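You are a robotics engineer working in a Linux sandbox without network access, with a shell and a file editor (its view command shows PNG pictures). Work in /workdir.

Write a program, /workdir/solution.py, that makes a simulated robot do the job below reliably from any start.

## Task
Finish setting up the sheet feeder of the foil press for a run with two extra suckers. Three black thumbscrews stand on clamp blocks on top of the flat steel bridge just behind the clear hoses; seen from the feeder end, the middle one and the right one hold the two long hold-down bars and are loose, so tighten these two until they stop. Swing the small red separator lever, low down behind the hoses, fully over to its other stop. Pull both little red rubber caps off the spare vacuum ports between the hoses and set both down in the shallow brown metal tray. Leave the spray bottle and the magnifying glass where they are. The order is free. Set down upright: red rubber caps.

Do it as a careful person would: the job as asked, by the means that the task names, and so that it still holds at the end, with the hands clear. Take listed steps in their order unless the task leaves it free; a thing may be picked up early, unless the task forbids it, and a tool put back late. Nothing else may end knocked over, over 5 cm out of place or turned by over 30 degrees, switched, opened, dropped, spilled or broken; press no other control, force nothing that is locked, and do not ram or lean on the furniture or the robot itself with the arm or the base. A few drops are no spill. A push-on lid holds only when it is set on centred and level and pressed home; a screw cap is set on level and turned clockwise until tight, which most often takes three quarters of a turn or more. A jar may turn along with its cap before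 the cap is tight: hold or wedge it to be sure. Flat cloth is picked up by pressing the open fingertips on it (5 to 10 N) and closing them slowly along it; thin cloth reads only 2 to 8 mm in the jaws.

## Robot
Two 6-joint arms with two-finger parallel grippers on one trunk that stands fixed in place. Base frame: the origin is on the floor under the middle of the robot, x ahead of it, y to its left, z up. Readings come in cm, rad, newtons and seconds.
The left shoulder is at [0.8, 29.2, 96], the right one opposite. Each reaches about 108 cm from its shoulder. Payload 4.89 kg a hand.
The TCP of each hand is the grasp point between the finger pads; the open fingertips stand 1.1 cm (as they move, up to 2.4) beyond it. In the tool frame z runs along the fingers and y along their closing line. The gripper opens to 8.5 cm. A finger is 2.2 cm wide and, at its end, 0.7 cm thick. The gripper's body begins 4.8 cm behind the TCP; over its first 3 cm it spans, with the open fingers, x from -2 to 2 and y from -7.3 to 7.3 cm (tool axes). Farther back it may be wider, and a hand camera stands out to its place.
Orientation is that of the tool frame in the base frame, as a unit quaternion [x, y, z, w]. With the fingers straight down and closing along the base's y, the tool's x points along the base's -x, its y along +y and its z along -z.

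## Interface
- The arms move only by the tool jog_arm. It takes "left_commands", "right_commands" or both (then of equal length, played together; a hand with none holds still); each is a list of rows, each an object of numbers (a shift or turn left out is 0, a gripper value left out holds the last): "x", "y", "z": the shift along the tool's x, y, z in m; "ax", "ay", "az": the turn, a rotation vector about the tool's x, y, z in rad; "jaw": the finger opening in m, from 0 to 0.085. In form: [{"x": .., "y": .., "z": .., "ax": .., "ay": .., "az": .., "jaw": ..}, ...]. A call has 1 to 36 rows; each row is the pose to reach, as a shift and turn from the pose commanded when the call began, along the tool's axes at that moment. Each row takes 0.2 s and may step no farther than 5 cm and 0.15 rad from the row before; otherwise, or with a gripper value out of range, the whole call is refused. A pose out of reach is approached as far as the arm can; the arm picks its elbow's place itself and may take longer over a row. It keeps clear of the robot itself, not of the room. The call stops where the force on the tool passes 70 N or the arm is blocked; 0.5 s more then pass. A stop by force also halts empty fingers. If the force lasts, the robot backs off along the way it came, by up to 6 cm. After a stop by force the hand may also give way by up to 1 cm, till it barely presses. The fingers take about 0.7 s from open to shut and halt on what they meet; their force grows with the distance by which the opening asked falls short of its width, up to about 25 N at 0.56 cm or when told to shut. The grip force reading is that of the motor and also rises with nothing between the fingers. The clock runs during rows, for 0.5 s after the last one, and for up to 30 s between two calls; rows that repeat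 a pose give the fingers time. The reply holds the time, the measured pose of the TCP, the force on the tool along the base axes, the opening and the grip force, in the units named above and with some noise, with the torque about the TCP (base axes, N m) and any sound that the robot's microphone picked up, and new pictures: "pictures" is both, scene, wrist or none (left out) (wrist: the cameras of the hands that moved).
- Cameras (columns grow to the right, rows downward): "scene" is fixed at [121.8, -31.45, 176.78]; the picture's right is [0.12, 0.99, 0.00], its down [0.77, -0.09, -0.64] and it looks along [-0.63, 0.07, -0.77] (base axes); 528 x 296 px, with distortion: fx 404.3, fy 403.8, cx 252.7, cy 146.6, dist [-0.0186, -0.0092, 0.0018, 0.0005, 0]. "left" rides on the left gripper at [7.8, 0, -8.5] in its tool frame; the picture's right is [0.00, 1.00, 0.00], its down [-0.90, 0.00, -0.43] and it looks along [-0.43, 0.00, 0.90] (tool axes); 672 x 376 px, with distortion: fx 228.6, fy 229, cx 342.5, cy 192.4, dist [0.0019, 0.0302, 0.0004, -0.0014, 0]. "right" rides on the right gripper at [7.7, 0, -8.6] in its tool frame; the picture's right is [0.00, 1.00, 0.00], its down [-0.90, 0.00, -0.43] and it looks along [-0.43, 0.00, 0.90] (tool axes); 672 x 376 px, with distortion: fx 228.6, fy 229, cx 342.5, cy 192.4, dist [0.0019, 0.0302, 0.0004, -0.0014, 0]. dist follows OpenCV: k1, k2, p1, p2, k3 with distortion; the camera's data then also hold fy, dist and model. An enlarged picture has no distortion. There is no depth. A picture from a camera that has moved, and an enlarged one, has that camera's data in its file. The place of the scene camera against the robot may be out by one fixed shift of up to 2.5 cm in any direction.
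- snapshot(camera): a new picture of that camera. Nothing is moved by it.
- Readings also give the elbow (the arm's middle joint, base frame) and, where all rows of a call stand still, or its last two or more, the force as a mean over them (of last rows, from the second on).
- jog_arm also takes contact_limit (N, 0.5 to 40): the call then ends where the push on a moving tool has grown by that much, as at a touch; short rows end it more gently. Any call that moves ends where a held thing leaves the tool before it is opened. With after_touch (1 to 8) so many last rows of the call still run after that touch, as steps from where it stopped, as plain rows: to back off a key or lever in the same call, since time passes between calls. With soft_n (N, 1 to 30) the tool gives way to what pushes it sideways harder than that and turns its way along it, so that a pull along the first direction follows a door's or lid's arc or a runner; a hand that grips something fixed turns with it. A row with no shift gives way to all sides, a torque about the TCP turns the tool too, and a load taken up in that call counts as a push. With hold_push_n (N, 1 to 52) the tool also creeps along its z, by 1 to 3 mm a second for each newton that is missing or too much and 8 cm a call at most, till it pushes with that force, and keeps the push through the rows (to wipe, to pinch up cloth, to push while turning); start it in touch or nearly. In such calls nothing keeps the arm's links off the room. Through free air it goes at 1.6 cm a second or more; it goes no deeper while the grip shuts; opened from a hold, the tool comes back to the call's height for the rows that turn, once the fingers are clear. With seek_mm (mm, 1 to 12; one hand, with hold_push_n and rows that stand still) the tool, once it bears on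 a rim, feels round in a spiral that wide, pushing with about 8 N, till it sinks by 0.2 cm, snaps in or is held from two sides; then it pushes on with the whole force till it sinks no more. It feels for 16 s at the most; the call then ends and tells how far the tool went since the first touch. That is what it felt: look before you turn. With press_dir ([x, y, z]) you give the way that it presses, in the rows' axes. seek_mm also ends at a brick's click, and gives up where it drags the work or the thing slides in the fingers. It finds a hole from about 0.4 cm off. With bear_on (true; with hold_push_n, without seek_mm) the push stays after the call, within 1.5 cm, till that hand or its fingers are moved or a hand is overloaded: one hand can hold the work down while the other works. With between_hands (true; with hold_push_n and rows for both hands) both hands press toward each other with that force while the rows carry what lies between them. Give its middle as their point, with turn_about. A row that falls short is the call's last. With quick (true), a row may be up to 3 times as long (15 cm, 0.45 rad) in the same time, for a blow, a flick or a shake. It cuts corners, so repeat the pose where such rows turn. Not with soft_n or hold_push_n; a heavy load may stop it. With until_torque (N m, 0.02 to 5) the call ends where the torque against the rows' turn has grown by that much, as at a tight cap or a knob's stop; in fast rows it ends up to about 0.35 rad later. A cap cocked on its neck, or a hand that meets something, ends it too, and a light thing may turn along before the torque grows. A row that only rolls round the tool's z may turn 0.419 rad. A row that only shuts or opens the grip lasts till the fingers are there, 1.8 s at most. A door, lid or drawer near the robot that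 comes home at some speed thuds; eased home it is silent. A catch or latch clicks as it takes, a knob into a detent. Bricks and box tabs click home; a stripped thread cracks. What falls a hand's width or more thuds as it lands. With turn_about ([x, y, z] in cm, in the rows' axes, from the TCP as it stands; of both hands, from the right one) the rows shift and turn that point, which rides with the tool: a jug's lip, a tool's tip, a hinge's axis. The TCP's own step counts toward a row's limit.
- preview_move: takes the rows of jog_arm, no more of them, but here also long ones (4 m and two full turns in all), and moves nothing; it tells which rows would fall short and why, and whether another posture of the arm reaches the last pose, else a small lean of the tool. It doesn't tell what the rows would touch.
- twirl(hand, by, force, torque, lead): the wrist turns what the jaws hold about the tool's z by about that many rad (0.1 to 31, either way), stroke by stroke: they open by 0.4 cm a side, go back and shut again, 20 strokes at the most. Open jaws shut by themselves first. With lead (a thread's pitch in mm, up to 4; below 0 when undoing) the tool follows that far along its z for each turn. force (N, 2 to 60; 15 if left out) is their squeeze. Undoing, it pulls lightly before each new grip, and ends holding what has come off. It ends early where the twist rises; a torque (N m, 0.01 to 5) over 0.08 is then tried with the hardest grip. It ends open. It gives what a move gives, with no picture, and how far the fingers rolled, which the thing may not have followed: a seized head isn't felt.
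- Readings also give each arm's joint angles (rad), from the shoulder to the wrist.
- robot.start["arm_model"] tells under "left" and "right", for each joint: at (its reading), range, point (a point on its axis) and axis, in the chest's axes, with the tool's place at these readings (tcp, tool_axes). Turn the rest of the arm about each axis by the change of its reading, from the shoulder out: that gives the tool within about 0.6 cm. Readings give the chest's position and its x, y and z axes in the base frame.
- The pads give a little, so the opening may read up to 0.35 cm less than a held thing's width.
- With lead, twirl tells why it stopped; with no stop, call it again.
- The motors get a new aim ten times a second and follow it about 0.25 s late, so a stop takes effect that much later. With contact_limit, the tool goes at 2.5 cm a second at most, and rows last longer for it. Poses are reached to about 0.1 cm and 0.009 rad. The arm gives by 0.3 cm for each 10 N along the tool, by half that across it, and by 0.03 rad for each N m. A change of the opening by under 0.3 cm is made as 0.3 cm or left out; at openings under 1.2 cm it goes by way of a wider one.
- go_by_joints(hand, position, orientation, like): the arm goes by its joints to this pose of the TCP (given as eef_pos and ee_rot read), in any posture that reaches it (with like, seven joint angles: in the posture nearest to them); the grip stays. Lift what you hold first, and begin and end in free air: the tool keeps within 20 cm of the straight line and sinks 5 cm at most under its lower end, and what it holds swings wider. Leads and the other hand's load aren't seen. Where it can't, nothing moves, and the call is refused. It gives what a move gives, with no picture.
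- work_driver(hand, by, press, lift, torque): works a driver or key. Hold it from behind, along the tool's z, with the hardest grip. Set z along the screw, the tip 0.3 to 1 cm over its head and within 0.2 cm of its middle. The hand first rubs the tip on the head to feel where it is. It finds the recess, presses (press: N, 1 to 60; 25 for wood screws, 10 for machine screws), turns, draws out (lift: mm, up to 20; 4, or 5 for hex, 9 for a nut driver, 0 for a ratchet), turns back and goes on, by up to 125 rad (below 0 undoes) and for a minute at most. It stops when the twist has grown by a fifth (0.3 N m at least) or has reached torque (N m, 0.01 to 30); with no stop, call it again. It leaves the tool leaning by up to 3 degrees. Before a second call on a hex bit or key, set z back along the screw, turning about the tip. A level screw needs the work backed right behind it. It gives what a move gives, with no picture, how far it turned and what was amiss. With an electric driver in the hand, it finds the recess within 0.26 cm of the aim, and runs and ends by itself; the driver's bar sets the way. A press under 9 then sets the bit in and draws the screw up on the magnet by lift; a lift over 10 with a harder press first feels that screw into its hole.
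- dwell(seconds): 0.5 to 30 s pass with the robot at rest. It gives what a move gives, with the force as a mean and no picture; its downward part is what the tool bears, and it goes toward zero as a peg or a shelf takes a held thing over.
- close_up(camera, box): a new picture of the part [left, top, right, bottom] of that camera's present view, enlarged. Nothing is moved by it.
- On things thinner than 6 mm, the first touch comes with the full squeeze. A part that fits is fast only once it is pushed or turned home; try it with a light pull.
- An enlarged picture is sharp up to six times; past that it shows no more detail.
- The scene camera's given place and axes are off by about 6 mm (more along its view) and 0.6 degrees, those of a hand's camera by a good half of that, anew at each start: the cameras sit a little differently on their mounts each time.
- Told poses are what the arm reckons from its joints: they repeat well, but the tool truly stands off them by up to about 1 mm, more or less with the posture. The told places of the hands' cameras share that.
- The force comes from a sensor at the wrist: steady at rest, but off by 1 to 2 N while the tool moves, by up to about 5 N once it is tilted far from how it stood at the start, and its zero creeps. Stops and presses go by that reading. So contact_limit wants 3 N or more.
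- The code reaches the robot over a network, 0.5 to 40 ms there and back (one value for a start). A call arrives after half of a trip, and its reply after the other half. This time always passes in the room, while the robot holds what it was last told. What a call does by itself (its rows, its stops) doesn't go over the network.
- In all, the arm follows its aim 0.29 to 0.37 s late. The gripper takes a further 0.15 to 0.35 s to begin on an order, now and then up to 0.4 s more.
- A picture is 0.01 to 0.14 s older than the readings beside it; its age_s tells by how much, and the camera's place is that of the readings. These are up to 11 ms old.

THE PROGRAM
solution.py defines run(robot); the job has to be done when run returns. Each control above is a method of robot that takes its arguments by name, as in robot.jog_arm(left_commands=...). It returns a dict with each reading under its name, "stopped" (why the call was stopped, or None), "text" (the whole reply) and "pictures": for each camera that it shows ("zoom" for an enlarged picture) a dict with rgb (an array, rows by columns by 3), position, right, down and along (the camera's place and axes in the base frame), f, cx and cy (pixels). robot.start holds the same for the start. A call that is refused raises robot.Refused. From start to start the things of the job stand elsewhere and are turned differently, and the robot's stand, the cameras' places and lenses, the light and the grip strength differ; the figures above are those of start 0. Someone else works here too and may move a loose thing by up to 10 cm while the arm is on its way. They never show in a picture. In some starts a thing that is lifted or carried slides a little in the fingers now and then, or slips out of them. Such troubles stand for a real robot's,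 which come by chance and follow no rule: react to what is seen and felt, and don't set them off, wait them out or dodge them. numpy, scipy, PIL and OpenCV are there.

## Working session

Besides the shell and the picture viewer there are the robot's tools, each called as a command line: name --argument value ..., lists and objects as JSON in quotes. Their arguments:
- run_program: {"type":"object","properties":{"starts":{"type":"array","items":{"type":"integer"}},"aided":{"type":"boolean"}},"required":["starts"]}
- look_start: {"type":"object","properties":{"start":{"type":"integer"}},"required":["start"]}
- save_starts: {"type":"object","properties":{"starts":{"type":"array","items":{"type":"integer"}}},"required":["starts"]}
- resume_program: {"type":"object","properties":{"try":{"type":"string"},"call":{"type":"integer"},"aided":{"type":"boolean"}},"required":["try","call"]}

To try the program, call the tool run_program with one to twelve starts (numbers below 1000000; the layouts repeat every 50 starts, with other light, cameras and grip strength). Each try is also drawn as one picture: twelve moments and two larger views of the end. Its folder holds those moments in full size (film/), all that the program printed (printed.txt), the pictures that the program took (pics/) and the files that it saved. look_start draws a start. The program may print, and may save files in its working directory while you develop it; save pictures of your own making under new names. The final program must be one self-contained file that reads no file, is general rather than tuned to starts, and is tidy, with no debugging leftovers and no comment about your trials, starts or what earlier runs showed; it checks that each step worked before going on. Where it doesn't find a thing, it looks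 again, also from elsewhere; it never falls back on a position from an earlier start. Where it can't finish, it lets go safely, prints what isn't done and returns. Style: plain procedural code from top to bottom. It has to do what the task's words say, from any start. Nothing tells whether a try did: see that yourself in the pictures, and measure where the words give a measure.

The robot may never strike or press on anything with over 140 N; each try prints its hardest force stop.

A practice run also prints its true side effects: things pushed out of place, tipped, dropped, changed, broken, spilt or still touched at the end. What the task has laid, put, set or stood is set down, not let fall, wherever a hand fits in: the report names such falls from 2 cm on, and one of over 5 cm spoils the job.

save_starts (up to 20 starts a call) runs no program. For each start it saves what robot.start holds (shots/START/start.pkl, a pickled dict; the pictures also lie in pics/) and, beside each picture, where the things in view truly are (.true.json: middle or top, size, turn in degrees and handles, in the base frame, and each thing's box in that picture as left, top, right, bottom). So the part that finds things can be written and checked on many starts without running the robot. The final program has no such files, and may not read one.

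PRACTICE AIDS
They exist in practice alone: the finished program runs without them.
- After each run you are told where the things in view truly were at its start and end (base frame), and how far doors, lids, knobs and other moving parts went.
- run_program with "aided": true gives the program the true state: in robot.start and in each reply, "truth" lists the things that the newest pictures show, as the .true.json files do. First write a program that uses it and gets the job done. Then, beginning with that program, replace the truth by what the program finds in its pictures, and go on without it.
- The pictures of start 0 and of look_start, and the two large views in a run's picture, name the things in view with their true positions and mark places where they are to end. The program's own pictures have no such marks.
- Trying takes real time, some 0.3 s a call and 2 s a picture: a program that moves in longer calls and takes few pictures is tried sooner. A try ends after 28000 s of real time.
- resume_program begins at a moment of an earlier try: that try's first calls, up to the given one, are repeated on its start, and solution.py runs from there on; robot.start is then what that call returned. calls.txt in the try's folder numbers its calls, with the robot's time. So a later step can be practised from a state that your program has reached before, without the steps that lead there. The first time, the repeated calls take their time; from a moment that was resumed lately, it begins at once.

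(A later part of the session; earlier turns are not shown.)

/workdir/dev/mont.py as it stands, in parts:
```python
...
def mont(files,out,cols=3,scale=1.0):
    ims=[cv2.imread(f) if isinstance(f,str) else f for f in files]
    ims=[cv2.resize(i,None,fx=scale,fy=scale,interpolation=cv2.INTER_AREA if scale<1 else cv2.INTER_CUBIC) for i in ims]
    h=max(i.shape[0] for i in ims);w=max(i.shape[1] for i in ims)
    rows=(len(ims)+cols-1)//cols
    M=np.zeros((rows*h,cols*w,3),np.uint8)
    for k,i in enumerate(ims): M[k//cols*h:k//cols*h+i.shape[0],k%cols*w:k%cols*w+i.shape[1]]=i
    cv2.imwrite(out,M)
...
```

```bash
cd /workdir; cat solution.py
```

```text
"""Finish setting up the sheet feeder of the foil press, with the left hand and its camera.

Once the press is found, places are given in the press frame: origin on the floor under the right
thumbscrew, x away from the feeder end, y to the left, z up. Lengths are in cm, angles in degrees.
"""
import cv2
import numpy as np
from scipy import ndimage
from scipy.optimize import least_squares
from scipy.spatial.transform import Rotation

# How the press is built. Where it stands, and each part's exact place, is measured in the pictures.
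LAYOUT = {
    'middle thumbscrew': (0.0, 10.5, 97.1),
    'right thumbscrew': (0.0, 0.0, 97.15),
    'lever': (-8.6, -0.7, 91.1),
    'right cap': (-15.6, 4.75, 98.2),
    'left cap': (-15.6, 11.9, 98.2),
}
# Level patches by which the press is recognised: x range, y range, height, shade, weight.
PATCHES = [
    ((-30.2, -19.0), (-8.8, 19.9), 87.0, 'cream', 3),
    ((-37.0, -32.5), (-14.0, 26.0), 87.0, 'dark', 1),
    ((-32.0, -21.0), (-14.0, -10.3), 87.0, 'dark', 1),
    ((-32.0, -21.0), (22.0, 26.0), 87.0, 'dark', 1),
    ((-36.0, -22.0), (25.5, 28.8), 98.8, 'dark', 1),
    ((-36.0, -3.0), (30.3, 35.0), 98.8, 'light', 1),
    ((-20.0, -6.0), (-24.0, -18.0), 99.0, 'light', 1),
]
# What lies over the pile of card, seen from the side as circles: x, z, radius.
OVER_PILE = np.array([(-27.4, 90.5, 0.6), (-22.5, 90.35, 0.25), (-18.7, 92.0, 0.5), (-16.2, 90.0, 0.9),
                      (-17.2, 96.0, 0.6), (-16.0, 100.0, 0.9), (-16.0, 103.0, 0.9), (-16.0, 106.0, 0.9)])
# The way to each cap between the hoses and past the grey cable: yaw about its port, and how far to keep left.
CAP_WAYS = {'right cap': (0.0, 0.0), 'left cap': (20.0, 0.25)}
PILE_TOP = 87.0
PORT_TILT = -21.0
LEVER_SWING = 40.0
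CAP_HEIGHT = 1.44
CAP_RADIUS = 0.5
TRAY_SIZE = (13.0, 11.3)
TRAY_FLOOR = 99.4

# The hand seen from the side, as boxes in the tool frame: lowest x and z, highest x and z.
HAND = np.array([(-1.1, -1.3, 1.1, 2.4), (-1.4, -3.0, 1.4, -1.3), (-1.7, -4.8, 1.7, -3.0), (-2.1, -7.0, 2.1, -4.8),
                 (-6.0, -11.5, 9.5, -7.0), (-4.2, -30.0, 4.2, -11.5)])
CAMERA = np.array([7.8, 0.0, -8.5])
LONGEST_ARM = 81.1
SHORTEST_ARM = 15.8
SAFE_HEIGHT = 138.0
LANE = -24.8
PAD_CORNER = np.array([1.1, 0.0, 2.4])
UP = np.array([0.0, 0.0, 1.0])

job = {}


# ---------------------------------------------------------------- geometry

def turn(axis, degrees):
    return Rotation.from_euler(axis, degrees, degrees=True).as_matrix()


def facing(heading, pitch=0.0):
    """Tool axes with the fingers down, then swung forward by pitch toward the heading."""
    return turn('z', heading) @ turn('y', -pitch) @ np.diag([-1.0, 1.0, -1.0])


def to_base(point):
    return job['origin'] + np.asarray(point, float) @ job['axes'].T


def to_press(point):
    return (np.asarray(point, float) - job['origin']) @ job['axes']


def bearing_of(point):
    way = np.asarray(point, float) - to_press(job['shoulder'])
    return np.degrees(np.arctan2(way[1], way[0]))


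def stretch(position, axes):
    """How far the left upper arm and forearm have to span for this pose of the tool."""
    wrist = position - 24.2 * axes[:, 2] - to_press(job['shoulder'])
    bearing = np.arctan2(wrist[1], wrist[0]) + np.arcsin(min(1.0, 13.4 / np.hypot(*wrist[:2])))
    across = np.array([-np.sin(bearing), np.cos(bearing), 0.0])
    link = np.cross(across, axes[:, 2])
    link *= np.sign(link[:2] @ wrist[:2]) / np.linalg.norm(link)
    return np.linalg.norm(wrist - 10.0 * link + 13.4 * across)


def leaned(point, axes, offset=(0.0, 0.0, 0.0)):
    """The pose that puts the tool's offset on the point, leaned outward as far as the reach demands."""
    outward = turn('z', bearing_of(point))
    for lean in np.arange(0.0, 70.0, 0.5):
        tool = outward @ turn('y', -lean) @ outward.T @ axes
        position = np.asarray(point, float) - tool @ offset
        if stretch(position, tool) < LONGEST_ARM:
            break
    return position, tool


# ---------------------------------------------------------------- moving

def base_pose(hand):
    reply = job['reply']
    return np.array(reply[hand + '_eef_pos'], float), Rotation.from_quat(reply[hand + '_ee_rot']).as_matrix()


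def tool_pose(hand='left'):
    position, axes = base_pose(hand)
    return to_press(position), job['axes'].T @ axes


def move(poses, step=4.0, swing=0.13, jaw=None, hand='left', **options):
    """Go through the poses in rows of at most step cm and swing rad. False if the arm was stopped."""
    path = [job['aim'].get(hand) or base_pose(hand)]
    for position, axes in poses:
        start, start_axes = path[-1]
        shift = to_base(position) - start
        twist = Rotation.from_matrix(start_axes.T @ job['axes'] @ axes).as_rotvec()
        count = int(max(np.linalg.norm(shift) / step, np.linalg.norm(twist) / swing)) + 1
        for share in np.arange(1, count + 1) / count:
            path.append((start + share * shift, start_axes @ Rotation.from_rotvec(share * twist).as_matrix()))
    for first in range(0, len(path) - 1, 36):
        (start, start_axes), *part = path[first:first + 37]
        rows = []
        for position, axes in part:
            shift = (position - start) @ start_axes / 100
            twist = Rotation.from_matrix(start_axes.T @ axes).as_rotvec()
            rows.append(dict(zip(('x', 'y', 'z', 'ax', 'ay', 'az'), [*shift.tolist(), *twist.tolist()])))
            if jaw is not None:
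                rows[-1]['jaw'] = jaw / 100
        job['reply'] = job['robot'].jog_arm(**{hand + '_commands': rows}, **options)
        arrived = not job['reply']['stopped'] and 'out of reach' not in job['reply']['text']
        job['aim'][hand] = part[-1] if arrived else None
        if job['reply']['stopped']:
            return False
    return True


def travel(poses, **options):
    """A move through free air, where nothing should stop the arm."""
    if not move(poses, **options):
        raise RuntimeError(f"the arm was stopped on its way ({job['reply']['stopped']})")


def grip(width):
    job['reply'] = job['robot'].jog_arm(left_commands=[{'jaw': width / 100}] * 2)
    return job['reply']['left_grip_width']


def rise(height, hand='left'):
    position, axes = tool_pose(hand)
    travel([(np.append(position[:2], max(position[2], height)), axes)], hand=hand)


# ---------------------------------------------------------------- seeing

def look():
    """Let the hand settle and take a picture with its camera."""
    job['reply'] = job['robot'].jog_arm(left_commands=[{}], pictures='wrist')
    job['aim']['left'] = None
    return job['reply']['pictures']['left']


def lens(picture):
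    """Place and axes (right, down, along) of a picture's camera, with the mount's error taken out."""
    axes = np.column_stack([picture['right'], picture['down'], picture['along']])
    place = picture['position'] + axes @ job['mount'][:3]
    return to_press(place), job['axes'].T @ axes @ Rotation.from_rotvec(job['mount'][3:]).as_matrix()


def project(picture, points):
    place, axes = lens(picture)
    x, y, z = np.moveaxis((np.asarray(points, float) - place) @ axes, -1, 0)
    x, y = x / np.maximum(z, 0.01), y / np.maximum(z, 0.01)
    k1, k2, p1, p2, k3 = picture.get('dist', np.zeros(5))
    r = x * x + y * y
    gain = 1 + r * (k1 + r * (k2 + r * k3))
    u = picture['cx'] + picture['f'] * (x * gain + 2 * p1 * x * y + p2 * (r + 2 * x * x))
    v = picture['cy'] + picture.get('fy', picture['f']) * (y * gain + p1 * (r + 2 * y * y) + 2 * p2 * x * y)
    return np.stack([u, v], -1)


def on_level(picture, pixels, height):
    """Where the rays through the pixels meet a level plane. Nearly flat rays end far away."""
    inner = np.array([[picture['f'], 0, picture['cx']], [0, picture.get('fy', picture['f']), picture['cy']], [0, 0, 1]])
    bend = np.asarray(picture.get('dist', np.zeros(5)), float)
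    flat = cv2.undistortPoints(np.asarray(pixels, float).reshape(-1, 1, 2), inner, bend).reshape(-1, 2)
    place, axes = lens(picture)
    ways = np.column_stack([flat, np.ones(len(flat))]) @ axes.T
    return place + ways * (height - place[2]) / np.minimum(ways[:, 2:], -0.01)


def view_angles(picture):
    """For each pixel, the tangents of its angles to the right of and below the camera's axis."""
    v, u = np.indices(picture['rgb'].shape[:2])
    return (u - picture['cx']) / picture['f'], (v - picture['cy']) / picture['f']


def pixels_per_cm(picture, point):
    place, axes = lens(picture)
    return picture['f'] / max((point - place) @ axes[:, 2], 0.01)


def sample(image, picture, points):
    pixels = project(picture, points).clip(-9, 9999).astype(np.float32)
    return cv2.remap(image, pixels, None, cv2.INTER_LINEAR, borderMode=cv2.BORDER_REPLICATE)


def enlarge(picture, point, radius):
    """A close-up of what lies within the radius of the point, or None if that is out of view."""
    centre = project(picture, point)
    size = picture['rgb'].shape[1::-1]
    if (centre < 10).any() or (centre + 10 > size).any():
        return None
    half = max(radius * pixels_per_cm(picture, point), 32)
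    box = [int(edge) for edge in (*np.maximum(centre - half, 0), *np.minimum(centre + half, size))]
    return job['robot'].close_up(camera='left', box=box)['pictures']['zoom']


def slopes(image, blur):
    image = cv2.GaussianBlur(image, (0, 0), blur)
    return np.dstack([cv2.Sobel(image, cv2.CV_32F, 1, 0), cv2.Sobel(image, cv2.CV_32F, 0, 1)]) * np.float32(blur / 3.2)


def redness(picture):
    rgb = picture['rgb'].astype(np.float32)
    return np.clip(((rgb[..., 0] - rgb[..., 1:].max(2)) / (rgb[..., 0] + 12) - 0.15) / 0.2, 0, 1)


def darkness(picture):
    return -np.log(picture['rgb'].astype(np.float32).mean(2) + 8)


def lathe(profile):
    around = np.linspace(0, 2 * np.pi, 36, endpoint=False)
    return np.array([(radius * np.cos(a), radius * np.sin(a), height) for radius, height in profile for a in around])


def knob_shape():
    return [lathe([(1.08, -0.27), (1.08, 0.15)])]


def cap_shape(axes):
    return [lathe([(0.5, -0.72), (0.5, 0.3), (0.44, 0.52), (0.3, 0.66), (0.1, 0.72)]) @ axes.T]


def lever_shape(swing):
    blade = np.array([(x, y, z) for x in (-0.13, 0.13) for y in (-0.46, 0.46) for z in (0.0, 4.6)])
    return [blade @ turn('y', swing).T, lathe([(0.26, -0.6), (0.26, 2.17)]) @ turn('x', 90).T]


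def match_outline(picture, shade, point, shapes, reach):
    """Slide the outline of each shape (a list of convex bodies) over the edges of the shade, up to reach cm
    from the point. Gives for each shape how well it fits, from 0 to 1, and the pixel of its origin."""
    scale = pixels_per_cm(picture, point)
    blur = max(0.06 * scale, 1.0)
    edges = slopes(shade, blur)
    edges /= np.linalg.norm(edges, axis=2, keepdims=True) + 0.25
    span = int(reach * scale) + 1
    too_far = np.hypot(*(np.indices((2 * span + 1,) * 2) - span)) > span
    fits = []
    for shape in shapes:
        outlines = [project(picture, point + body) for body in shape]
        low = np.floor(np.vstack(outlines).min(0) - 3 * blur)
        width, height = np.ceil(np.vstack(outlines).max(0) + 3 * blur - low).astype(int)
        mask = np.zeros((height, width), np.uint8)
        for outline in outlines:
            cv2.fillConvexPoly(mask, cv2.convexHull(np.int32((outline - low) * 16)), 255, cv2.LINE_8, 4)
        normals = slopes(mask / np.float32(255), blur / 2)
        window = cv2.warpAffine(edges, np.column_stack([np.eye(2), span - low]), (width + 2 * span, height + 2 * span))
        scores = cv2.matchTemplate(window, normals, cv2.TM_CCORR) / np.linalg.norm(normals, axis=2).sum()
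        scores[too_far] = 0
        _, score, _, corner = cv2.minMaxLoc(scores)
        fits.append((score, project(picture, point) + corner - span))
    return fits


# ---------------------------------------------------------------- finding the press, its parts and the tray

def shade_maps(picture):
    """How cream, light and dark each pixel is, from -1 to 1. What is burnt out to white may be cream too."""
    rgb = cv2.GaussianBlur(picture['rgb'].astype(np.float32), (0, 0), 1.0) + 4
    grey = rgb.mean(2)
    light = np.tanh(2 * np.log(grey / (0.45 * np.percentile(grey, 90))))
    yellow = (rgb[..., :2].mean(2) - rgb[..., 2]) / grey
    cream = np.minimum(light, np.clip((yellow - np.median(yellow)) / 0.04 - 1, -1, 1))
    cream[(rgb[..., :2].min(2) > 249) & (cream < 0.7)] = 0.7
    x, y = view_angles(picture)
    past_fingers = (y < 0.12) | ((abs(x) < 0.27) & (y < 0.55))
    past_fingers[[0, -1]] = past_fingers[:, [0, -1]] = False
    return {'cream': cream * past_fingers, 'light': light * past_fingers, 'dark': -light * past_fingers}


def agreement(picture, maps, stands):
    """How well the picture shows the patches of the press for each stand (x, y, yaw), from -1 to 1."""
    cos, sin = np.cos(np.radians(stands[:, 2:])), np.sin(np.radians(stands[:, 2:]))
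    total = 0
    for *ranges, height, shade, weight in PATCHES:
        x, y = (a.ravel() for a in np.meshgrid(*(np.linspace(a, b, int((b - a) / 2.5) + 2) for a, b in ranges)))
        x, y = stands[:, :1] + cos * x - sin * y, stands[:, 1:2] + sin * x + cos * y
        points = np.dstack(np.broadcast_arrays(x, y, height))
        total = total + weight * sample(maps[shade], picture, points).mean(1)
    return total / sum(patch[-1] for patch in PATCHES)


def match_press(picture):
    """Look for the pile of cream card and the press around it. If it is there, move the frame onto it."""
    maps = shade_maps(picture)
    v, u = np.nonzero(maps['cream'] > 0.5)
    spots = on_level(picture, np.column_stack([u, v]), PILE_TOP)[:, :2] if len(u) else np.zeros((0, 2))
    spots = spots[np.linalg.norm(spots - lens(picture)[0][:2], axis=1) < 120]
    if len(spots) < 50:
        return False
    spots = np.unique(np.round(spots / 3), axis=0) * 3
    spots = spots[::len(spots) // 500 + 1]
    pile = np.mean(PATCHES[0][:2], axis=1)
    stands = np.vstack([np.column_stack([spots - turn('z', yaw)[:2, :2] @ pile, np.full(len(spots), yaw)])
                        for yaw in range(-180, 180, 6)])
    grid = np.indices((7, 7, 7)).reshape(3, -1).T - 3
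    for step in (1.0, 0.5, 0.25, 0.12):
        scores = agreement(picture, maps, stands)
        best = stands[np.argmax(scores)]
        stands = best + grid * [step, step, 2 * step]
    if scores.max() < 0.63:
        return False
    job['origin'], job['axes'] = to_base([*best[:2], 0.0]), job['axes'] @ turn('z', best[2])
    return True


def adjust():
    """Fit the stand of the press, the camera's mount and the place of each part to all sightings so far."""
    origin, axes = job['origin'], job['axes']

    def errors(values):
        job['origin'], job['axes'], job['mount'] = origin + values[:3], axes @ turn('z', values[3]), values[4:10]
        job['parts'] = {name: LAYOUT[name] + offset for name, offset in zip(LAYOUT, values[10:].reshape(-1, 3))}
        misses = [(project(picture, job['parts'][name]) - pixel) / scale
                  for name, picture, pixel, scale in job['sightings']]
< truncated lines 341-537 >
...ch for pitch in range(46)
                      if max(stretch(*knob_hold(head, turned, pitch, 2.0)) for turned in (0, 35)) < LONGEST_ARM), 45)
        hovers = [leaned(*knob_hold(head, turned, pitch, lift)) for turned, lift in ((10, 7), (0, 10), (25, 5))]
        if not sight_from(name, hovers, jaw=3.4, step=2.0):
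            continue
        head = job['parts'][name]
        travel([knob_hold(head, 0, pitch, 3.0)], step=1.0)
        met_stop = tight = False
        if move([knob_hold(head, 0, pitch)], step=0.5, contact_limit=8):
            for _ in range(30):
                if tight or not 1.8 < grip(0.0) < 2.6:
                    break
                turned = knob_stroke(head, pitch)
                grip(3.4)
                travel([knob_hold(head, 0, pitch)])
                tight = met_stop and turned is not None and turned < 22
                met_stop = turned is not None
        grip(3.4)
        travel([knob_hold(head, 0, pitch, 2.0), hovers[0]], step=2.0)
        if tight:
            return True
    return False


# ---------------------------------------------------------------- the lever

def lever_hold(swing, lift=0.0, back=0.0):
    """The pose with the end of the lever's blade between the fingertips, leaning away from hoses and bridge."""
    share = swing / LEVER_SWING
    axes = turn('y', 14 - 17 * share) @ turn('x', -10 - 4 * share) @ facing(90)
    tip = job['parts']['lever'] + turn('y', swing) @ (-0.15, 0.0, 3.8) + (-back, 0.0, lift)
    return leaned(tip, axes, (0.0, 1.0, 2.4))


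def swing_lever():
    """Push the lever over with the inside of a finger until it stops, and see that it stays there."""
    gate = leaned((-1, -1, 103), facing(95))
    travel([gate], step=2.0, jaw=2.0)
    done = False
    for force in (4, 6, 8, None):
        if not sight_from('lever', [lever_hold(25, 4.0), lever_hold(35, 5.0), lever_hold(15, 5.0)], step=1.0):
            continue
        done = job['swing'] >= LEVER_SWING - 3 and force != 4
        if done or force is None:
            break
        begin = np.clip(job['swing'], 0, LEVER_SWING - 5)
        if move([lever_hold(begin, 1.8, 0.5), lever_hold(begin, 0.0, 0.5)], step=0.5, contact_limit=8):
            move([lever_hold(swing) for swing in np.arange(begin, LEVER_SWING + 11, 5)], step=0.15, contact_limit=force)
        position, axes = tool_pose()
        travel([(position + (-0.5, 0.0, 0.2), axes), (position + (-0.5, 0.0, 2.5), axes)], step=1.0)
    way_out = (((1, -1, 108), 100), ((-1, 0, 116), 100), ((-10, 0, 118), 90))
    travel([gate] + [leaned(place, facing(heading)) for place, heading in way_out], step=2.0)
    return done


# ---------------------------------------------------------------- the caps

def holds_cap():
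    return 0.6 < job['reply']['left_grip_width'] < 1.8 and job['reply']['left_finger_force'] > 3.0


def clear_of_hoses():
    """Bring the held cap to the lane along the feeder end, where the hand is free to turn."""
    move([leaned((LANE, tool_pose()[0][1] - 1.0, 101.0), facing(0, 30), PAD_CORNER)], step=2.5)
    if holds_cap():
        move([leaned((LANE, -9.0, 101.8), facing(-45, 25), PAD_CORNER)], step=2.5)


def pull_cap(name):
    """Pinch a cap aslant from the feeder end, with the corners of the pads just short of its open end, and draw
    it off along its port. Gives the pitch of the hand against the cap, or None if the cap stays on."""
    yaw, margin = CAP_WAYS[name]
    port = turn('y', PORT_TILT) @ turn('z', yaw)
    back = -(port @ facing(0, 60))[:, 2]

    def hold(pitch, away=0.0, lift=0.0, aside=0.0):
        tool = port @ facing(0, pitch)
        corner = job['parts'][name] + port @ (0.0, aside, -0.57) + away * back + lift * UP
        return corner - tool @ PAD_CORNER, tool

    pitch = next((pitch for pitch in range(42, 28, -2) if stretch(*hold(pitch, 4.0)) > SHORTEST_ARM), 28)
    hovers = [hold(pitch, 4.0), hold(pitch - 12, 6.0, 1.0), hold(20, 7.0, 3.0)]
    go_over_pile()
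    travel([hovers[-1]], jaw=1.8)
    pinched = False
    for aside in margin + np.array([0.0, 0.2, -0.2, 0.1, -0.1]):
        if not sight_from(name, hovers, step=2.5, jaw=1.8):
            return pitch if pinched else None
        travel([hold(pitch, 3.5, aside=aside)], step=2.5)
        if move([hold(pitch, aside=aside)], step=0.4, contact_limit=12):
            move([hold(pitch)] * 2, jaw=1.4)
            if grip(0.0) < 1.4 and holds_cap():
                pinched = True
                position, tool = hold(pitch)
                position = position + 1.6 * port[:, 2]
                move([(position, tool)], step=0.2)
                if holds_cap():
                    move([(position + 4.0 * back * (1, 1, 0), tool)], step=1.0)
                if holds_cap():
                    clear_of_hoses()
                    return pitch
        grip(1.8)
    travel([hovers[0], hovers[-1]], step=1.0)
    return None


def tray_hold(spot, pitch, lift, offset=PAD_CORNER):
    """The pose with the tool's offset over a spot, coming from the pile's side as far as the reach allows."""
    for heading in range(-90, -50, 3):
        tool = facing(heading, pitch)
        if stretch(spot + 2.0 * UP - tool @ offset, tool) < LONGEST_ARM:
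            break
    return leaned(spot + lift * UP, tool, offset)


def free_spot(pitch):
    """A place on the tray's floor, within reach and off the walls, where the hand spares the standing caps."""
    spots = [job['tray'] + turn('z', job['tray yaw']) @ (x / 2, y / 2, 0.0) for x in range(-5, 6) for y in range(-4, 5)]
    caps, tool = standing_caps(), facing(-75, pitch)
    wanted = job['tray'] + ((-1.0, 2.0, 0.0) if caps else (1.5, -1.0, 0.0))

    def cost(spot):
        crowding = sum(max(0.0, 3.8 - np.linalg.norm((spot - cap)[:2])) + max(0.0, (cap - spot)[1]) for cap in caps)
        too_far = max(0.0, stretch(spot - tool @ PAD_CORNER, tool) - LONGEST_ARM + 1.0)
        return np.linalg.norm(spot - wanted) + 10 * crowding + 3 * too_far

    return min(spots, key=cost)


def put_in_tray(pitch, offset=PAD_CORNER):
    """Carry the held cap low to the tray, see that the tray is still there, lower the cap by touch with
    the hand at this pitch, and let go. Where the touch comes above the floor, try another spot."""
    if holds_cap():
        move([tray_hold(free_spot(pitch), 15, 3.0)], step=2.5)
    if holds_cap() and match_tray(look(), job['tray'], 1.0, [job['tray yaw']])[0] < 0.28:
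        survey_tray()
        go_over_pile()
        move([tray_hold(free_spot(pitch), 15, 6.0)], step=2.5)
    for tries_left in (2, 1, 0):
        spot = free_spot(pitch)
        if holds_cap():
            move([tray_hold(spot, pitch, lift, offset) for lift in (3.0, 1.7)], step=1.5)
        if holds_cap():
            move([tray_hold(spot, pitch, -0.8, offset)], step=0.1, contact_limit=3)
        job['caps'].append((spot, None))
        position, tool = tool_pose()
        if not tries_left or not holds_cap() or (position + tool @ offset)[2] < TRAY_FLOOR + 1.1:
            break
        move([leaned(position + 2.0 * UP, tool)], step=1.0)
    grip(2.2)
    travel([leaned(position + 3.0 * UP, tool)], step=1.0)


def pinch_loose(centre, tool, offset, run_up):
    """Go down on a loose cap till the fingertips touch the floor, pinch it at this offset in the tool and lift it."""
    position, forward = centre - tool @ offset, tool[:, 2]
    travel([(position - run_up * forward, tool)], step=2.5, jaw=2.5)
    if move([(position - 0.8 * forward, tool)], step=0.5, contact_limit=5):
        move([(position + 0.7 * forward, tool)], step=0.1, contact_limit=3)
        move([(tool_pose()[0] + 0.1 * UP, tool)], jaw=1.9)
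        for width in (1.5, 1.2, 0.0):
            grip(width)
    move([(position - run_up * forward, tool)], step=1.0)
    return holds_cap()


def holds_on_pile(centre):
    """The pinches within reach for a cap on the pile, with the jaws closing along the rods. Gives for each the
    pitch, the cap's offset in the tool, and the lesser of two margins: pads over the cap, and hand to the rods."""
    holds = []
    for pitch in range(-20, 46, 2):
        tool, sin, cos = facing(0, pitch), np.sin(np.radians(pitch)), np.cos(np.radians(pitch))
        if not SHORTEST_ARM < stretch(centre - 2.2 * tool[:, 2], tool) < LONGEST_ARM:
            continue
        for x in np.arange(-1.5, 1.6, 0.1):
            offset = np.array([x, 0.0, PAD_CORNER[2] - (CAP_RADIUS - 0.1 - PAD_CORNER[0] * abs(sin) + x * sin) / cos])
            circles = ((np.insert(OVER_PILE[:, :2], 1, centre[1], axis=1) - centre) @ tool + offset)[:, None, ::2]
            outside = np.maximum(HAND[:, :2] - circles, circles - HAND[:, 2:]).clip(0)
            room = (np.linalg.norm(outside, axis=2).min(1) - OVER_PILE[:, 2]).min()
            holds.append((pitch, offset, min(room, (PAD_CORNER - abs(offset))[::2].min() + 0.35)))
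    return holds


def fetch_from_pile(missed):
    """Search the pile of card for a fallen cap, reach it between the rods and lay it in the tray.
    The pitches that have missed it are kept in the list, so that the next try comes another way."""
    go_over_pile()
    for place in ((LANE, 3, 124), (-32, 6, 122), (-20, 0, 127)):
        caps = loose_caps(look_down(place), PILE_TOP, (-33, -11), (-15, 22))
        if caps:
            break
    else:
        return False
    centre = np.append(caps[0][0][:2], PILE_TOP + CAP_RADIUS)
    holds = [hold for hold in holds_on_pile(centre) if hold[2] > -0.2]
    if not holds:
        return False
    pitch, offset, _ = max(holds, key=lambda hold: hold[2] - 0.15 * sum(abs(hold[0] - other) < 6 for other in missed))
    travel([leaned((-27, centre[1], 114), facing(0, 10))])
    if pinch_loose(centre, facing(0, pitch), offset, 13.0):
        clear_of_hoses()
        put_in_tray(pitch)
    else:
        missed.append(pitch)
    return True


def turn_over(centre, heading):
    """Bring the hand, fingers down, over a place by the tray, and turn it to a heading or as near to that as
    the wrist goes. Gives the tool's axes."""
    middle = bearing_of(tool_pose()[0]) + 12
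    tool = facing(middle + np.clip((heading - middle + 180) % 360 - 180, -166, 166))
    travel([leaned(centre + 13.0 * UP, facing(-45)), leaned(centre + 10.0 * UP, tool)])
    return leaned(centre + 3.0 * UP, tool)[1]


def turn_back(tool):
    above = job['tray'] + (1.0, 0.0, 7.0)
    move([leaned(above, tool), leaned(above, facing(-35))])


def roll_out(centre, heading):
    """Roll a cap out of a corner of the tray, where no finger fits beside it, under the shut fingertips."""
    walls = job['tray yaw'] + 90 * np.argsort(wall_gaps(centre))[:2]
    outward = max(walls, key=lambda wall: abs(np.sin(np.radians(wall - heading))))
    inward = turn('z', outward) @ (-1.0, 0.0, 0.0)
    tool = turn_over(centre, outward)
    position = centre - 0.5 * inward - PAD_CORNER[2] * tool[:, 2]
    travel([(position + 2.2 * UP, tool)], step=1.0, jaw=0.0)
    move([(position, tool)], step=0.1, contact_limit=3)
    position = tool_pose()[0] - 0.12 * UP
    move([(position, tool), (position + 3.2 * inward, tool), (position + 3.2 * inward + 2.0 * UP, tool)], step=0.3)
    turn_back(tool)


def stand_up(centre, heading):
    """Pinch a lying cap from above and tip it up onto its open end. One that lies by a wall, or points
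    away at the end of the reach, is first laid down anew in the free part of the tray."""
    gaps = wall_gaps(centre)
    offset, pitch = (PAD_CORNER[0] + 0.1 - CAP_HEIGHT / 2, 0.0, 2.0), 72
    if gaps.min() < 2.3:
        heading = job['tray yaw'] + 90 * np.argmin(gaps) + (0 if gaps.min() > 0 else 180)
        offset, pitch = (-0.8, 0.0, 2.1), 0
    elif leaned(centre + 3.0 * UP, facing(heading))[1][:, 2] @ turn('z', heading)[:, 0] > 0.1:
        heading, pitch = heading + 180, 0
    tool = turn_over(centre, heading)
    held = pinch_loose(centre, tool, offset, 3.0)
    turn_back(tool)
    if held:
        put_in_tray(pitch, PAD_CORNER if pitch else (offset[0], 0.0, PAD_CORNER[2]))


def settle_caps(count):
    """Whether so many caps are seen to stand upright in the tray. Fetch and stand up any that has fallen."""
    missed = []
    for tries_left in range(9, -1, -1):
        if not survey_tray(count):
            return False
        if len(standing_caps()) >= count or not tries_left:
            return len(standing_caps()) >= count
        strays = [cap for cap in job['caps'] if cap[1] is not None or wall_gaps(cap[0]).min() <= 0]
        if strays:
            nearest, next_nearest = np.sort(wall_gaps(strays[0][0]))[:2]
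            if nearest > 0 and next_nearest < 1.8:
                roll_out(*strays[0])
            else:
                stand_up(*strays[0])
        elif not fetch_from_pile(missed):
            return False


# ---------------------------------------------------------------- the job

def let_go():
    """Open the fingers a little, back out along them and go up clear of the press."""
    position, axes = tool_pose()
    if position[2] < 108:
        grip(min(job['reply']['left_grip_width'] + 1.0, 8.5))
        position = position - 5 * axes[:, 2]
        move([(position, axes)], step=1.0)
    move([leaned(np.append(position[:2], max(position[2], 126)), axes)], step=2.5)


def run(robot):
    job.clear()
    job.update(robot=robot, reply=robot.start, aim={}, origin=np.zeros(3), axes=np.eye(3), caps=[],
               shoulder=np.add(robot.start['arm_model']['left']['point'][0], robot.start['chest position']))
    left_over = {
        'middle thumbscrew': 'tighten the middle thumbscrew',
        'right thumbscrew': 'tighten the right thumbscrew',
        'lever': 'swing the lever over',
        'right cap': 'pull off the right cap',
        'left cap': 'pull off the left cap',
        'tray': 'stand both caps in the tray',
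    }
    try:
        rise(SAFE_HEIGHT, 'right')
        rise(SAFE_HEIGHT, 'left')
        travel([((32, -42, SAFE_HEIGHT), facing(0))], hand='right')
        if not find_press():
            raise RuntimeError('the feeder of the press was not found')

        travel([leaned((1, 9, 112), facing(135))], jaw=3.4)
        for name in ('middle thumbscrew', 'right thumbscrew'):
            if tighten(name):
                del left_over[name]
        if swing_lever():
            del left_over['lever']

        travel([leaned((-22, 0, 118), facing(45))])
        if not survey_tray():
            raise RuntimeError('the tray was not found')
        pulled = 0
        for name in ('right cap', 'left cap'):
            pitch = pull_cap(name)
            if pitch is not None:
                del left_over[name]
                pulled += 1
                put_in_tray(pitch)
                if settle_caps(pulled) and pulled == 2:
                    del left_over['tray']
    except (RuntimeError, robot.Refused) as trouble:
        print('Stopped early:', trouble)
    let_go()
    print('Not done: ' + '; '.join(left_over.values()) if left_over else 'All done.')
```

```bash
cd /workdir; cat runs/041_start7497/calls.txt | sed -n 95,180p | cut -c1-200
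```

```text
95 155.1 s jog_arm
96 156.5 s jog_arm
97 158.1 s jog_arm
98 160.1 s jog_arm
99 162.1 s jog_arm
100 162.9 s jog_arm
101 164.6 s jog_arm
102 168.7 s jog_arm
103 170.1 s jog_arm
104 171.4 s jog_arm
105 174.9 s jog_arm
106 177.7 s jog_arm
107 178.5 s jog_arm
108 179.5 s close_up
109 183.4 s jog_arm
110 185.0 s jog_arm
111 186.2 s jog_arm
112 187.0 s jog_arm
113 187.0 s close_up
114 188.2 s jog_arm
115 190.6 s jog_arm
116 191.6 s jog_arm
117 193.0 s jog_arm
118 195.4 s jog_arm
119 196.8 s jog_arm
120 198.7 s jog_arm
121 201.1 s jog_arm
122 202.7 s jog_arm
123 204.1 s jog_arm
124 206.3 s jog_arm
125 209.1 s jog_arm
126 209.9 s jog_arm
127 211.0 s close_up
128 212.8 s jog_arm
129 213.6 s jog_arm
130 213.7 s close_up
131 215.5 s jog_arm
132 216.3 s jog_arm
133 216.3 s close_up
134 218.6 s jog_arm
135 219.4 s jog_arm
136 219.4 s close_up
137 223.4 s jog_arm
138 226.2 s jog_arm
139 227.0 s jog_arm
140 228.2 s jog_arm
141 229.0 s jog_arm
142 230.5 s jog_arm
143 231.3 s jog_arm
144 232.7 s jog_arm
```

View /workdir/runs/041_start7497/film.png

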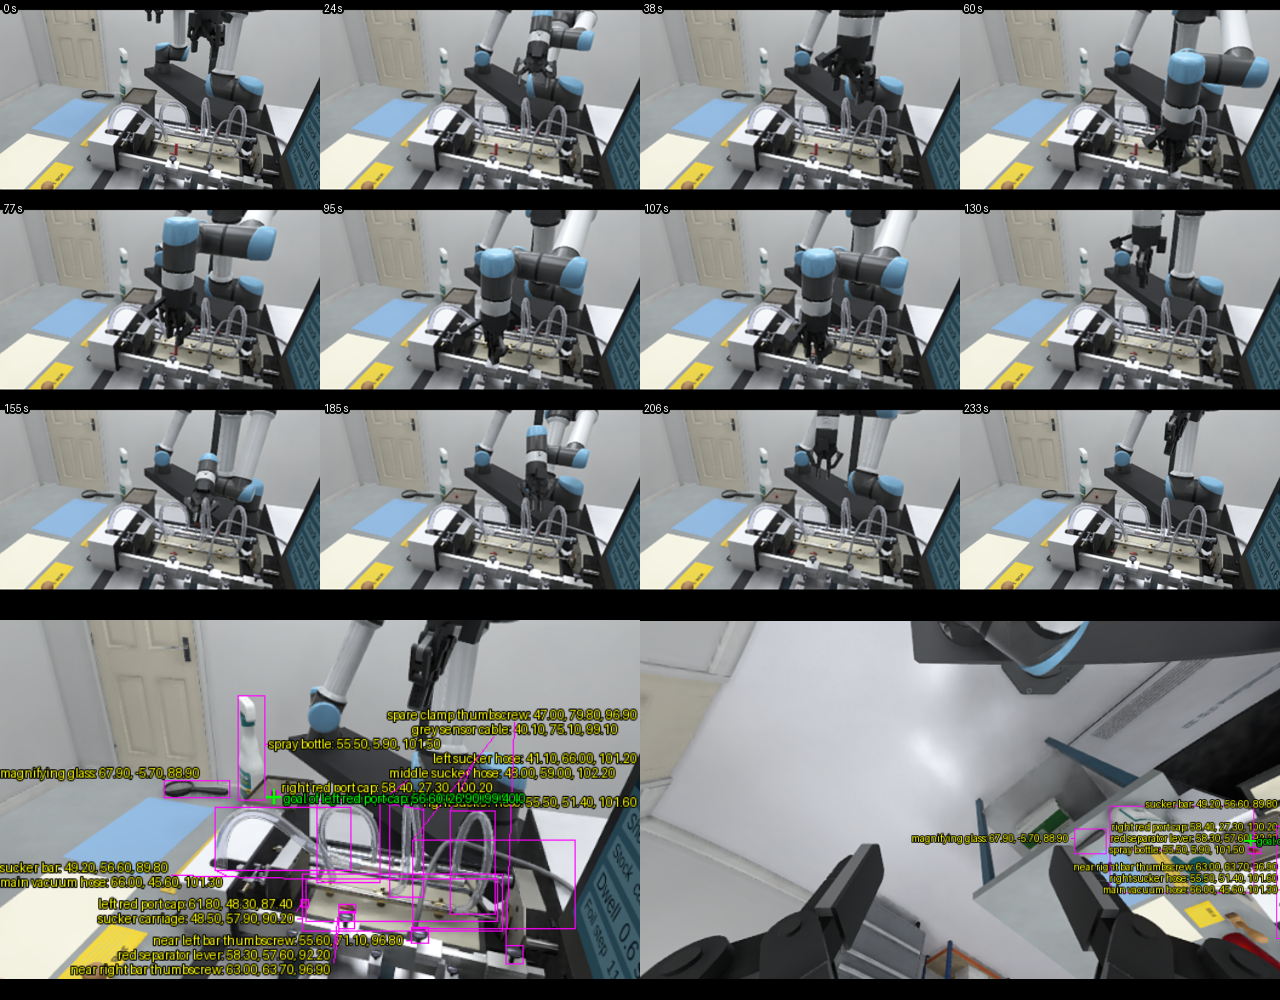

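```bash
cd /workdir/dev; cat mont.py; python -c "
from mont import mont
import cv2,glob
d='../runs/041_start7497/pics/'
fs=[d+n for n in ['137_left.png','138_zoom.png','153_left.png','156_left.png','159_left.png','163_left.png','167_left.png','169_left.png','172_left.png']]
mont(fs,'/tmp/m.png',3,0.8)
"; cat hook.py
```

```text
import sys,cv2,numpy as np
def mont(files,out,cols=3,scale=1.0):
    ims=[cv2.imread(f) if isinstance(f,str) else f for f in files]
    ims=[cv2.resize(i,None,fx=scale,fy=scale,interpolation=cv2.INTER_AREA if scale<1 else cv2.INTER_CUBIC) for i in ims]
    h=max(i.shape[0] for i in ims);w=max(i.shape[1] for i in ims)
    rows=(len(ims)+cols-1)//cols
    M=np.zeros((rows*h,cols*w,3),np.uint8)
    for k,i in enumerate(ims): M[k//cols*h:k//cols*h+i.shape[0],k%cols*w:k%cols*w+i.shape[1]]=i
    cv2.imwrite(out,M)
if __name__=='__main__':
    mont(sys.argv[4:],sys.argv[1],int(sys.argv[2]),float(sys.argv[3]))


# ======== development hook
import pickle, time, traceback, inspect
np.set_printoptions(suppress=True, precision=2, linewidth=200)
_OUT = open('log.txt', 'w'); _KEEP = []; _LOG = []
def _p(*a): print(*a, file=_OUT, flush=True)
def _who():
    return '/'.join(f.function for f in inspect.stack(0)[2:6] if f.function in globals() and f.function not in ('move', 'travel', 'run') and f.function[0] != '_')[:34]
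class _Robot:
    def __init__(s, r): s.r = r; s.start = r.start; s.Refused = r.Refused
    def __getattr__(s, k): return getattr(s.r, k)
    def jog_arm(s, **k):
        r = s.r.jog_arm(**k); hand = 'left' if 'left_commands' in k else 'right'; F = job['axes']
        extra = [l[:90 + 200 * ("reach" in l)] for l in r['text'].split('\n') if not l.startswith(('time_s', 'left_', 'right_', 'chest', 'left joints', 'right joints', 'pictures', 'truth'))]
        _LOG.append((_who(), hand, r[hand + '_eef_pos'], r[hand + '_ee_rot'], k[hand + '_commands'], r['left_grip_width']))
        if k.get('pictures'):
            _KEEP.append((_who(), r['pictures']['left'], job['origin'], job['axes'], job.get('mount'), r.get('truth')))
            for t in r.get('truth') or []:
                if ('port cap' in t['name'] or 'parts tray' in t['name']) and 'centre' in t and 'tray' in job: _p('      *', t['name'], np.round(to_press(t['centre']), 1), {q: t[q] for q in ('tilt', 'yaw') if q in t})
        else: _p(f"{_who():20s} t{r['time_s']}", to_press(r[hand + '_eef_pos']), 'F', np.round(F.T @ r[hand + '_force'], 1), 'T', F.T @ r[hand + '_torque'], 'w', r[hand + '_grip_width'], r[hand + '_finger_force'], *extra)
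        return r
    def close_up(s, **k):
        r = s.r.close_up(**k); _KEEP.append(('zoom ' + _who(), r['pictures']['zoom'], job['origin'], job['axes'], job.get('mount'), None)); return r
def _wrap(name, tell):
    f = globals()[name]
    def g(*a, **k):
        t = time.process_time(); out = f(*a, **k); _p('  >', name, tell(a, out), f'{time.process_time() - t:.1f}s'); return out
    globals()[name] = g
def _best(a, out):
    i = int(np.argmax([o[0] for o in out])); e = f' up {out[0][0]:.2f} lie {max(o[0] for o in out[1:]):.2f} flip {max(out[(i + 17 + d) % 36 + 1][0] for d in (-1, 0, 1)):.2f}' if len(out) == 37 else ''; return f'{_who()}{e} at {a[2]} #{i} {out[i][0]:.2f} off {(out[i][1] - project(a[0], a[2])) / pixels_per_cm(a[0], a[2])}'
_wrap('match_outline', _best)
_wrap('match_press', lambda a, o: (o, job['origin'], np.degrees(np.arctan2(job['axes'][1, 0], job['axes'][0, 0])).round(1).item()))
_wrap('adjust', lambda a, o: (job['origin'], np.degrees(np.arctan2(job['axes'][1, 0], job['axes'][0, 0])).round(2).item(), job['mount'][:3], np.degrees(job['mount'][3:])))
_wrap('match_tray', lambda a, o: (a[2], round(o[0], 2), o[1], o[2]))
_wrap('knob_stroke', lambda a, o: o)
_run = run
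def run(robot):
    try: _run(_Robot(robot))
    except Exception: traceback.print_exc(); traceback.print_exc(file=_OUT)
    finally: pickle.dump((_KEEP, _LOG, job['origin'], job['axes']), open('keep.pkl', 'wb'))
_wrap('loose_caps', lambda a, o: o)
```

```bash
cd /workdir; sed -n 341,540p solution.py
```

```text
        return np.append(np.ravel(misses) / 0.05, values / spread)

    spread = np.array([5.0, 5.0, 0.5, 5.0] + [0.4] * 3 + [0.007] * 3 + [0.1] * 3 * len(LAYOUT))
    errors(least_squares(errors, np.zeros(len(spread)), loss='soft_l1', f_scale=1.5, x_scale=spread, max_nfev=40).x)


def sight(name, picture, reach):
    """Find a part of the press in a close-up and keep the sighting. For the lever, also note its swing."""
    point = job['parts'][name]
    zoom = enlarge(picture, point + 2.5 * UP, 4.0) if name == 'lever' else enlarge(picture, point, 3.0)
    if zoom is None:
        return False
    swings = np.arange(-4.0, LEVER_SWING + 7.0, 2.0)
    if name == 'lever':
        shade, shapes, least = redness(zoom), [lever_shape(swing) for swing in swings], 0.45
    elif name.endswith('cap'):
        shade, shapes, least = redness(zoom), [cap_shape(turn('y', PORT_TILT))], 0.45
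    else:
        shade, shapes, least = darkness(zoom), [knob_shape()], 0.3
    scores, pixels = zip(*match_outline(zoom, shade, point, shapes, reach))
    best = np.argmax(scores)
    if scores[best] < least:
        return False
    if name == 'lever':
        job['swing'] = swings[best]
    job['sightings'].append((name, zoom, pixels[best], pixels_per_cm(zoom, point)))
    return True


def sight_from(name, poses, **options):
    """Look at a part from one pose after another until it is seen, and refine the fit with that."""
    for pose in poses:
        travel([pose], **options)
        if sight(name, look(), 1.0):
            adjust()
            return True
    return False


def measure_parts():
    """Sight the parts from four sides, which also tells how the camera sits on the hand."""
    behind = ['lever', 'right thumbscrew', 'middle thumbscrew']
    views = [
        ([((-25, 8, 111), facing(0, 40))], ['right cap', 'left cap']),
        ([((-22, 6, 118), facing(0, 10)), ((-12, 5, 118), facing(0))], ['right cap'] + behind),
        ([((-10, 0, 118), facing(90))], behind),
        ([((-5, 7, 117), facing(135))], behind),
    ]
    for way, names in views:
        travel([leaned(*pose) for pose in way])
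        picture = look()
        reach = 1.3 if len(job['sightings']) >= 2 else 2.8
        if sum(sight(name, picture, reach) for name in names):
            adjust()
    return len(job['sightings']) >= 7


def find_press():
    """Look down from one place around the robot after another until the feeder is seen, then measure its parts."""
    for *place, heading in ((45, 30, 0), (38, 55, 45), (55, 5, 0), (20, 60, 90), (58, 45, 20), (55, -10, -30)):
        job.update(origin=np.zeros(3), axes=np.eye(3), mount=np.zeros(6), sightings=[],
                   parts={name: np.array(point) for name, point in LAYOUT.items()})
        travel([leaned((*place, SAFE_HEIGHT), facing(heading))], jaw=8.5)
        if match_press(look()):
            travel([leaned((-24, 4, 128), facing(0))])
            if match_press(look()) and measure_parts():
                return True
            travel([leaned((-24, 4, 128), facing(0))])
    return False


def match_tray(picture, around, reach, yaws):
    """The best fit of a smooth brown rectangle with a rim near a place on the right housing: score, yaw, middle."""
    cell = 0.2
    half_x, half_y = (int(round(side / 2 / cell)) for side in TRAY_SIZE)
    steps = np.arange(-reach - 9, reach + 9, cell)
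    grid = np.dstack(np.meshgrid(steps, steps, [0.0], indexing='ij'))
    rgb = cv2.GaussianBlur(picture['rgb'].astype(np.float32), (0, 0), 0.8) + 8
    x, y = view_angles(picture)
    past_fingers = np.float32((y < 0.0) | (abs(x) > 0.12 + 2.2 * y * y))

    def mean_over(values, box):
        return cv2.blur(values * seen, box) / np.maximum(cv2.blur(seen, box), 0.35)

    found = []
    for yaw in yaws:
        points = grid @ turn('z', yaw).T + (*around[:2], TRAY_FLOOR + 0.8)
        flat, seen = sample(rgb, picture, points), sample(past_fingers, picture, points)
        edges = np.abs(slopes(np.log(flat.mean(2)), 1.0))
        edges /= np.linalg.norm(edges, axis=2, keepdims=True) + 0.15
        across = edges[..., 1] - edges[..., 0]
        ends = ndimage.maximum_filter1d(mean_over(across, (2 * half_y - 5, 1)), 3, 0)
        sides = ndimage.maximum_filter1d(mean_over(-across, (1, 2 * half_x - 5)), 3, 1)
        rims = np.array([np.roll(ends, half_x, 0), np.roll(ends, -half_x, 0),
                         np.roll(sides, half_y, 1), np.roll(sides, -half_y, 1)])
        brown = np.clip((flat[..., 0] - flat[..., 2]) / flat.mean(2) / 0.05, -1, 1)
        floor = mean_over(0.1 * brown - 1.5 * (edges ** 2).sum(2), (2 * half_y - 14, 2 * half_x - 14))
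        scores = (rims.mean(0) + rims.min(0)) / 2 + floor
        scores[np.linalg.norm(grid, axis=2) > reach] = 0
        _, score, _, (column, row) = cv2.minMaxLoc(scores)
        found.append((score, yaw, np.append(points[row, column, :2], TRAY_FLOOR)))
    return max(found, key=lambda entry: entry[0])


def shows_hollow(picture, centre):
    """Whether a cap seen from above stands on its head, with its dark inside in view."""
    rings = lathe([(radius, 0.5) for radius in (0.15, 0.25, 0.35, 0.42)])
    red = sample(picture['rgb'][..., 0], picture, centre + rings[None])
    return np.percentile(red, 20) < 0.55 * np.percentile(red, 90)


def loose_caps(picture, floor, low, high):
    """The caps on a level floor between the corners low and high: for each its centre, and the heading
    of its closed end if it has fallen over, or None if it stands upright."""
    _, _, stats, middles = cv2.connectedComponentsWithStats(np.uint8(redness(picture) > 0.5))
    headings = [None, *range(0, 360, 10)]
    shapes = [cap_shape(np.eye(3) if heading is None else turn('z', heading) @ turn('y', 90)) for heading in headings]
    caps = []
    for area, point in zip(stats[:, cv2.CC_STAT_AREA], on_level(picture, middles, floor + CAP_RADIUS)):
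        inside = (low < point[:2]).all() and (point[:2] < high).all()
        if not inside or not 0.3 < area / pixels_per_cm(picture, point) ** 2 < 5.0:
            continue
        zoom = enlarge(picture, point, 2.5)
        if zoom is None:
            continue
        scores, pixels = zip(*match_outline(zoom, redness(zoom), point, shapes, 1.0))
        best = np.argmax(scores)
        centre = on_level(zoom, pixels[best], floor + (CAP_RADIUS if best else CAP_HEIGHT / 2))[0]
        if scores[best] > 0.48 and all(np.linalg.norm(centre - other) > 0.7 for other, _ in caps):
            caps.append((centre, 0 if best == 0 and shows_hollow(zoom, centre) else headings[best]))
    return caps


def go_over_pile():
    """Take the hand up to a place over the feeder end from which it turns either way."""
    position, axes = tool_pose()
    travel([leaned(np.append(position[:2], max(position[2], 108)), axes), leaned((-26, -3, 114), facing(0, 10))])


def look_down(place):
    travel([leaned(place, facing(75, -10), CAMERA)])
    return look()


def survey_tray(expected=0):
    """Find the tray on the right housing, and the caps in and beside it, from straight above.
    Look again from elsewhere while the tray or an expected cap is missing."""
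    go_over_pile()
    found = False
    for place in ((-30, -21, 122), (-27, -17, 127), (-34, -15, 125), (-22, -18, 124)):
        picture = look_down(place)
        if not found:
            score, yaw, middle = match_tray(picture, (-26, -22), 15.0, range(-88, 92, 4))
            if score < 0.42:
                continue
            found, job['tray'], job['tray yaw'], job['caps'] = True, middle, yaw, []
            if np.linalg.norm(middle[:2] - place[:2]) > 3.0:
                picture = look_down((max(middle[0], -31), middle[1], 123))
        job['caps'] = max(job['caps'], loose_caps(picture, TRAY_FLOOR, (-40, -29), (-13, -14)), key=len)
        if len(job['caps']) >= expected:
            break
    return found


def standing_caps():
    return [centre for centre, heading in job['caps'] if heading is None and wall_gaps(centre).min() > 0]


def wall_gaps(point):
    """How far a point is inside the tray's walls that lie toward its +x, +y, -x and -y."""
    x, y, _ = (point - job['tray']) @ turn('z', job['tray yaw'])
    return np.tile(TRAY_SIZE, 2) / 2 - 0.4 - (x, y, -x, -y)


# ---------------------------------------------------------------- the thumbscrews

def knob_hold(head, turned, pitch, lift=0.0):
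    """The pose with the fingertips on a thumbscrew's head, turned clockwise about it. The camera is on top."""
    axes = facing(bearing_of(head) - 5 - turned, pitch) @ turn('z', 180)
    return head - 1.6 * axes[:, 2] + lift * UP, axes


def knob_stroke(head, pitch):
    """Turn the gripped head clockwise by one stroke. Gives how far it went if it met its stop, else None."""
    if move([knob_hold(head, turned, pitch) for turned in range(5, 36, 5)], swing=0.03, until_torque=0.2):
        return None
    begun, now = knob_hold(head, 0, pitch)[1][:, 1], tool_pose()[1][:, 1]
    turned = np.degrees(np.arctan2(np.cross(now, begun)[2], now @ begun))
    move([knob_hold(head, turned + 7, pitch)] * 2, swing=0.04)
    return turned


def tighten(name):
    """Turn a thumbscrew stroke by stroke until it stops, and a fresh grip gets it no farther."""
    for _ in range(3):
        head = job['parts'][name]
        pitch = next((pitch for pitch in range(46)
                      if max(stretch(*knob_hold(head, turned, pitch, 2.0)) for turned in (0, 35)) < LONGEST_ARM), 45)
        hovers = [leaned(*knob_hold(head, turned, pitch, lift)) for turned, lift in ((10, 7), (0, 10), (25, 5))]
        if not sight_from(name, hovers, jaw=3.4, step=2.0):
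```

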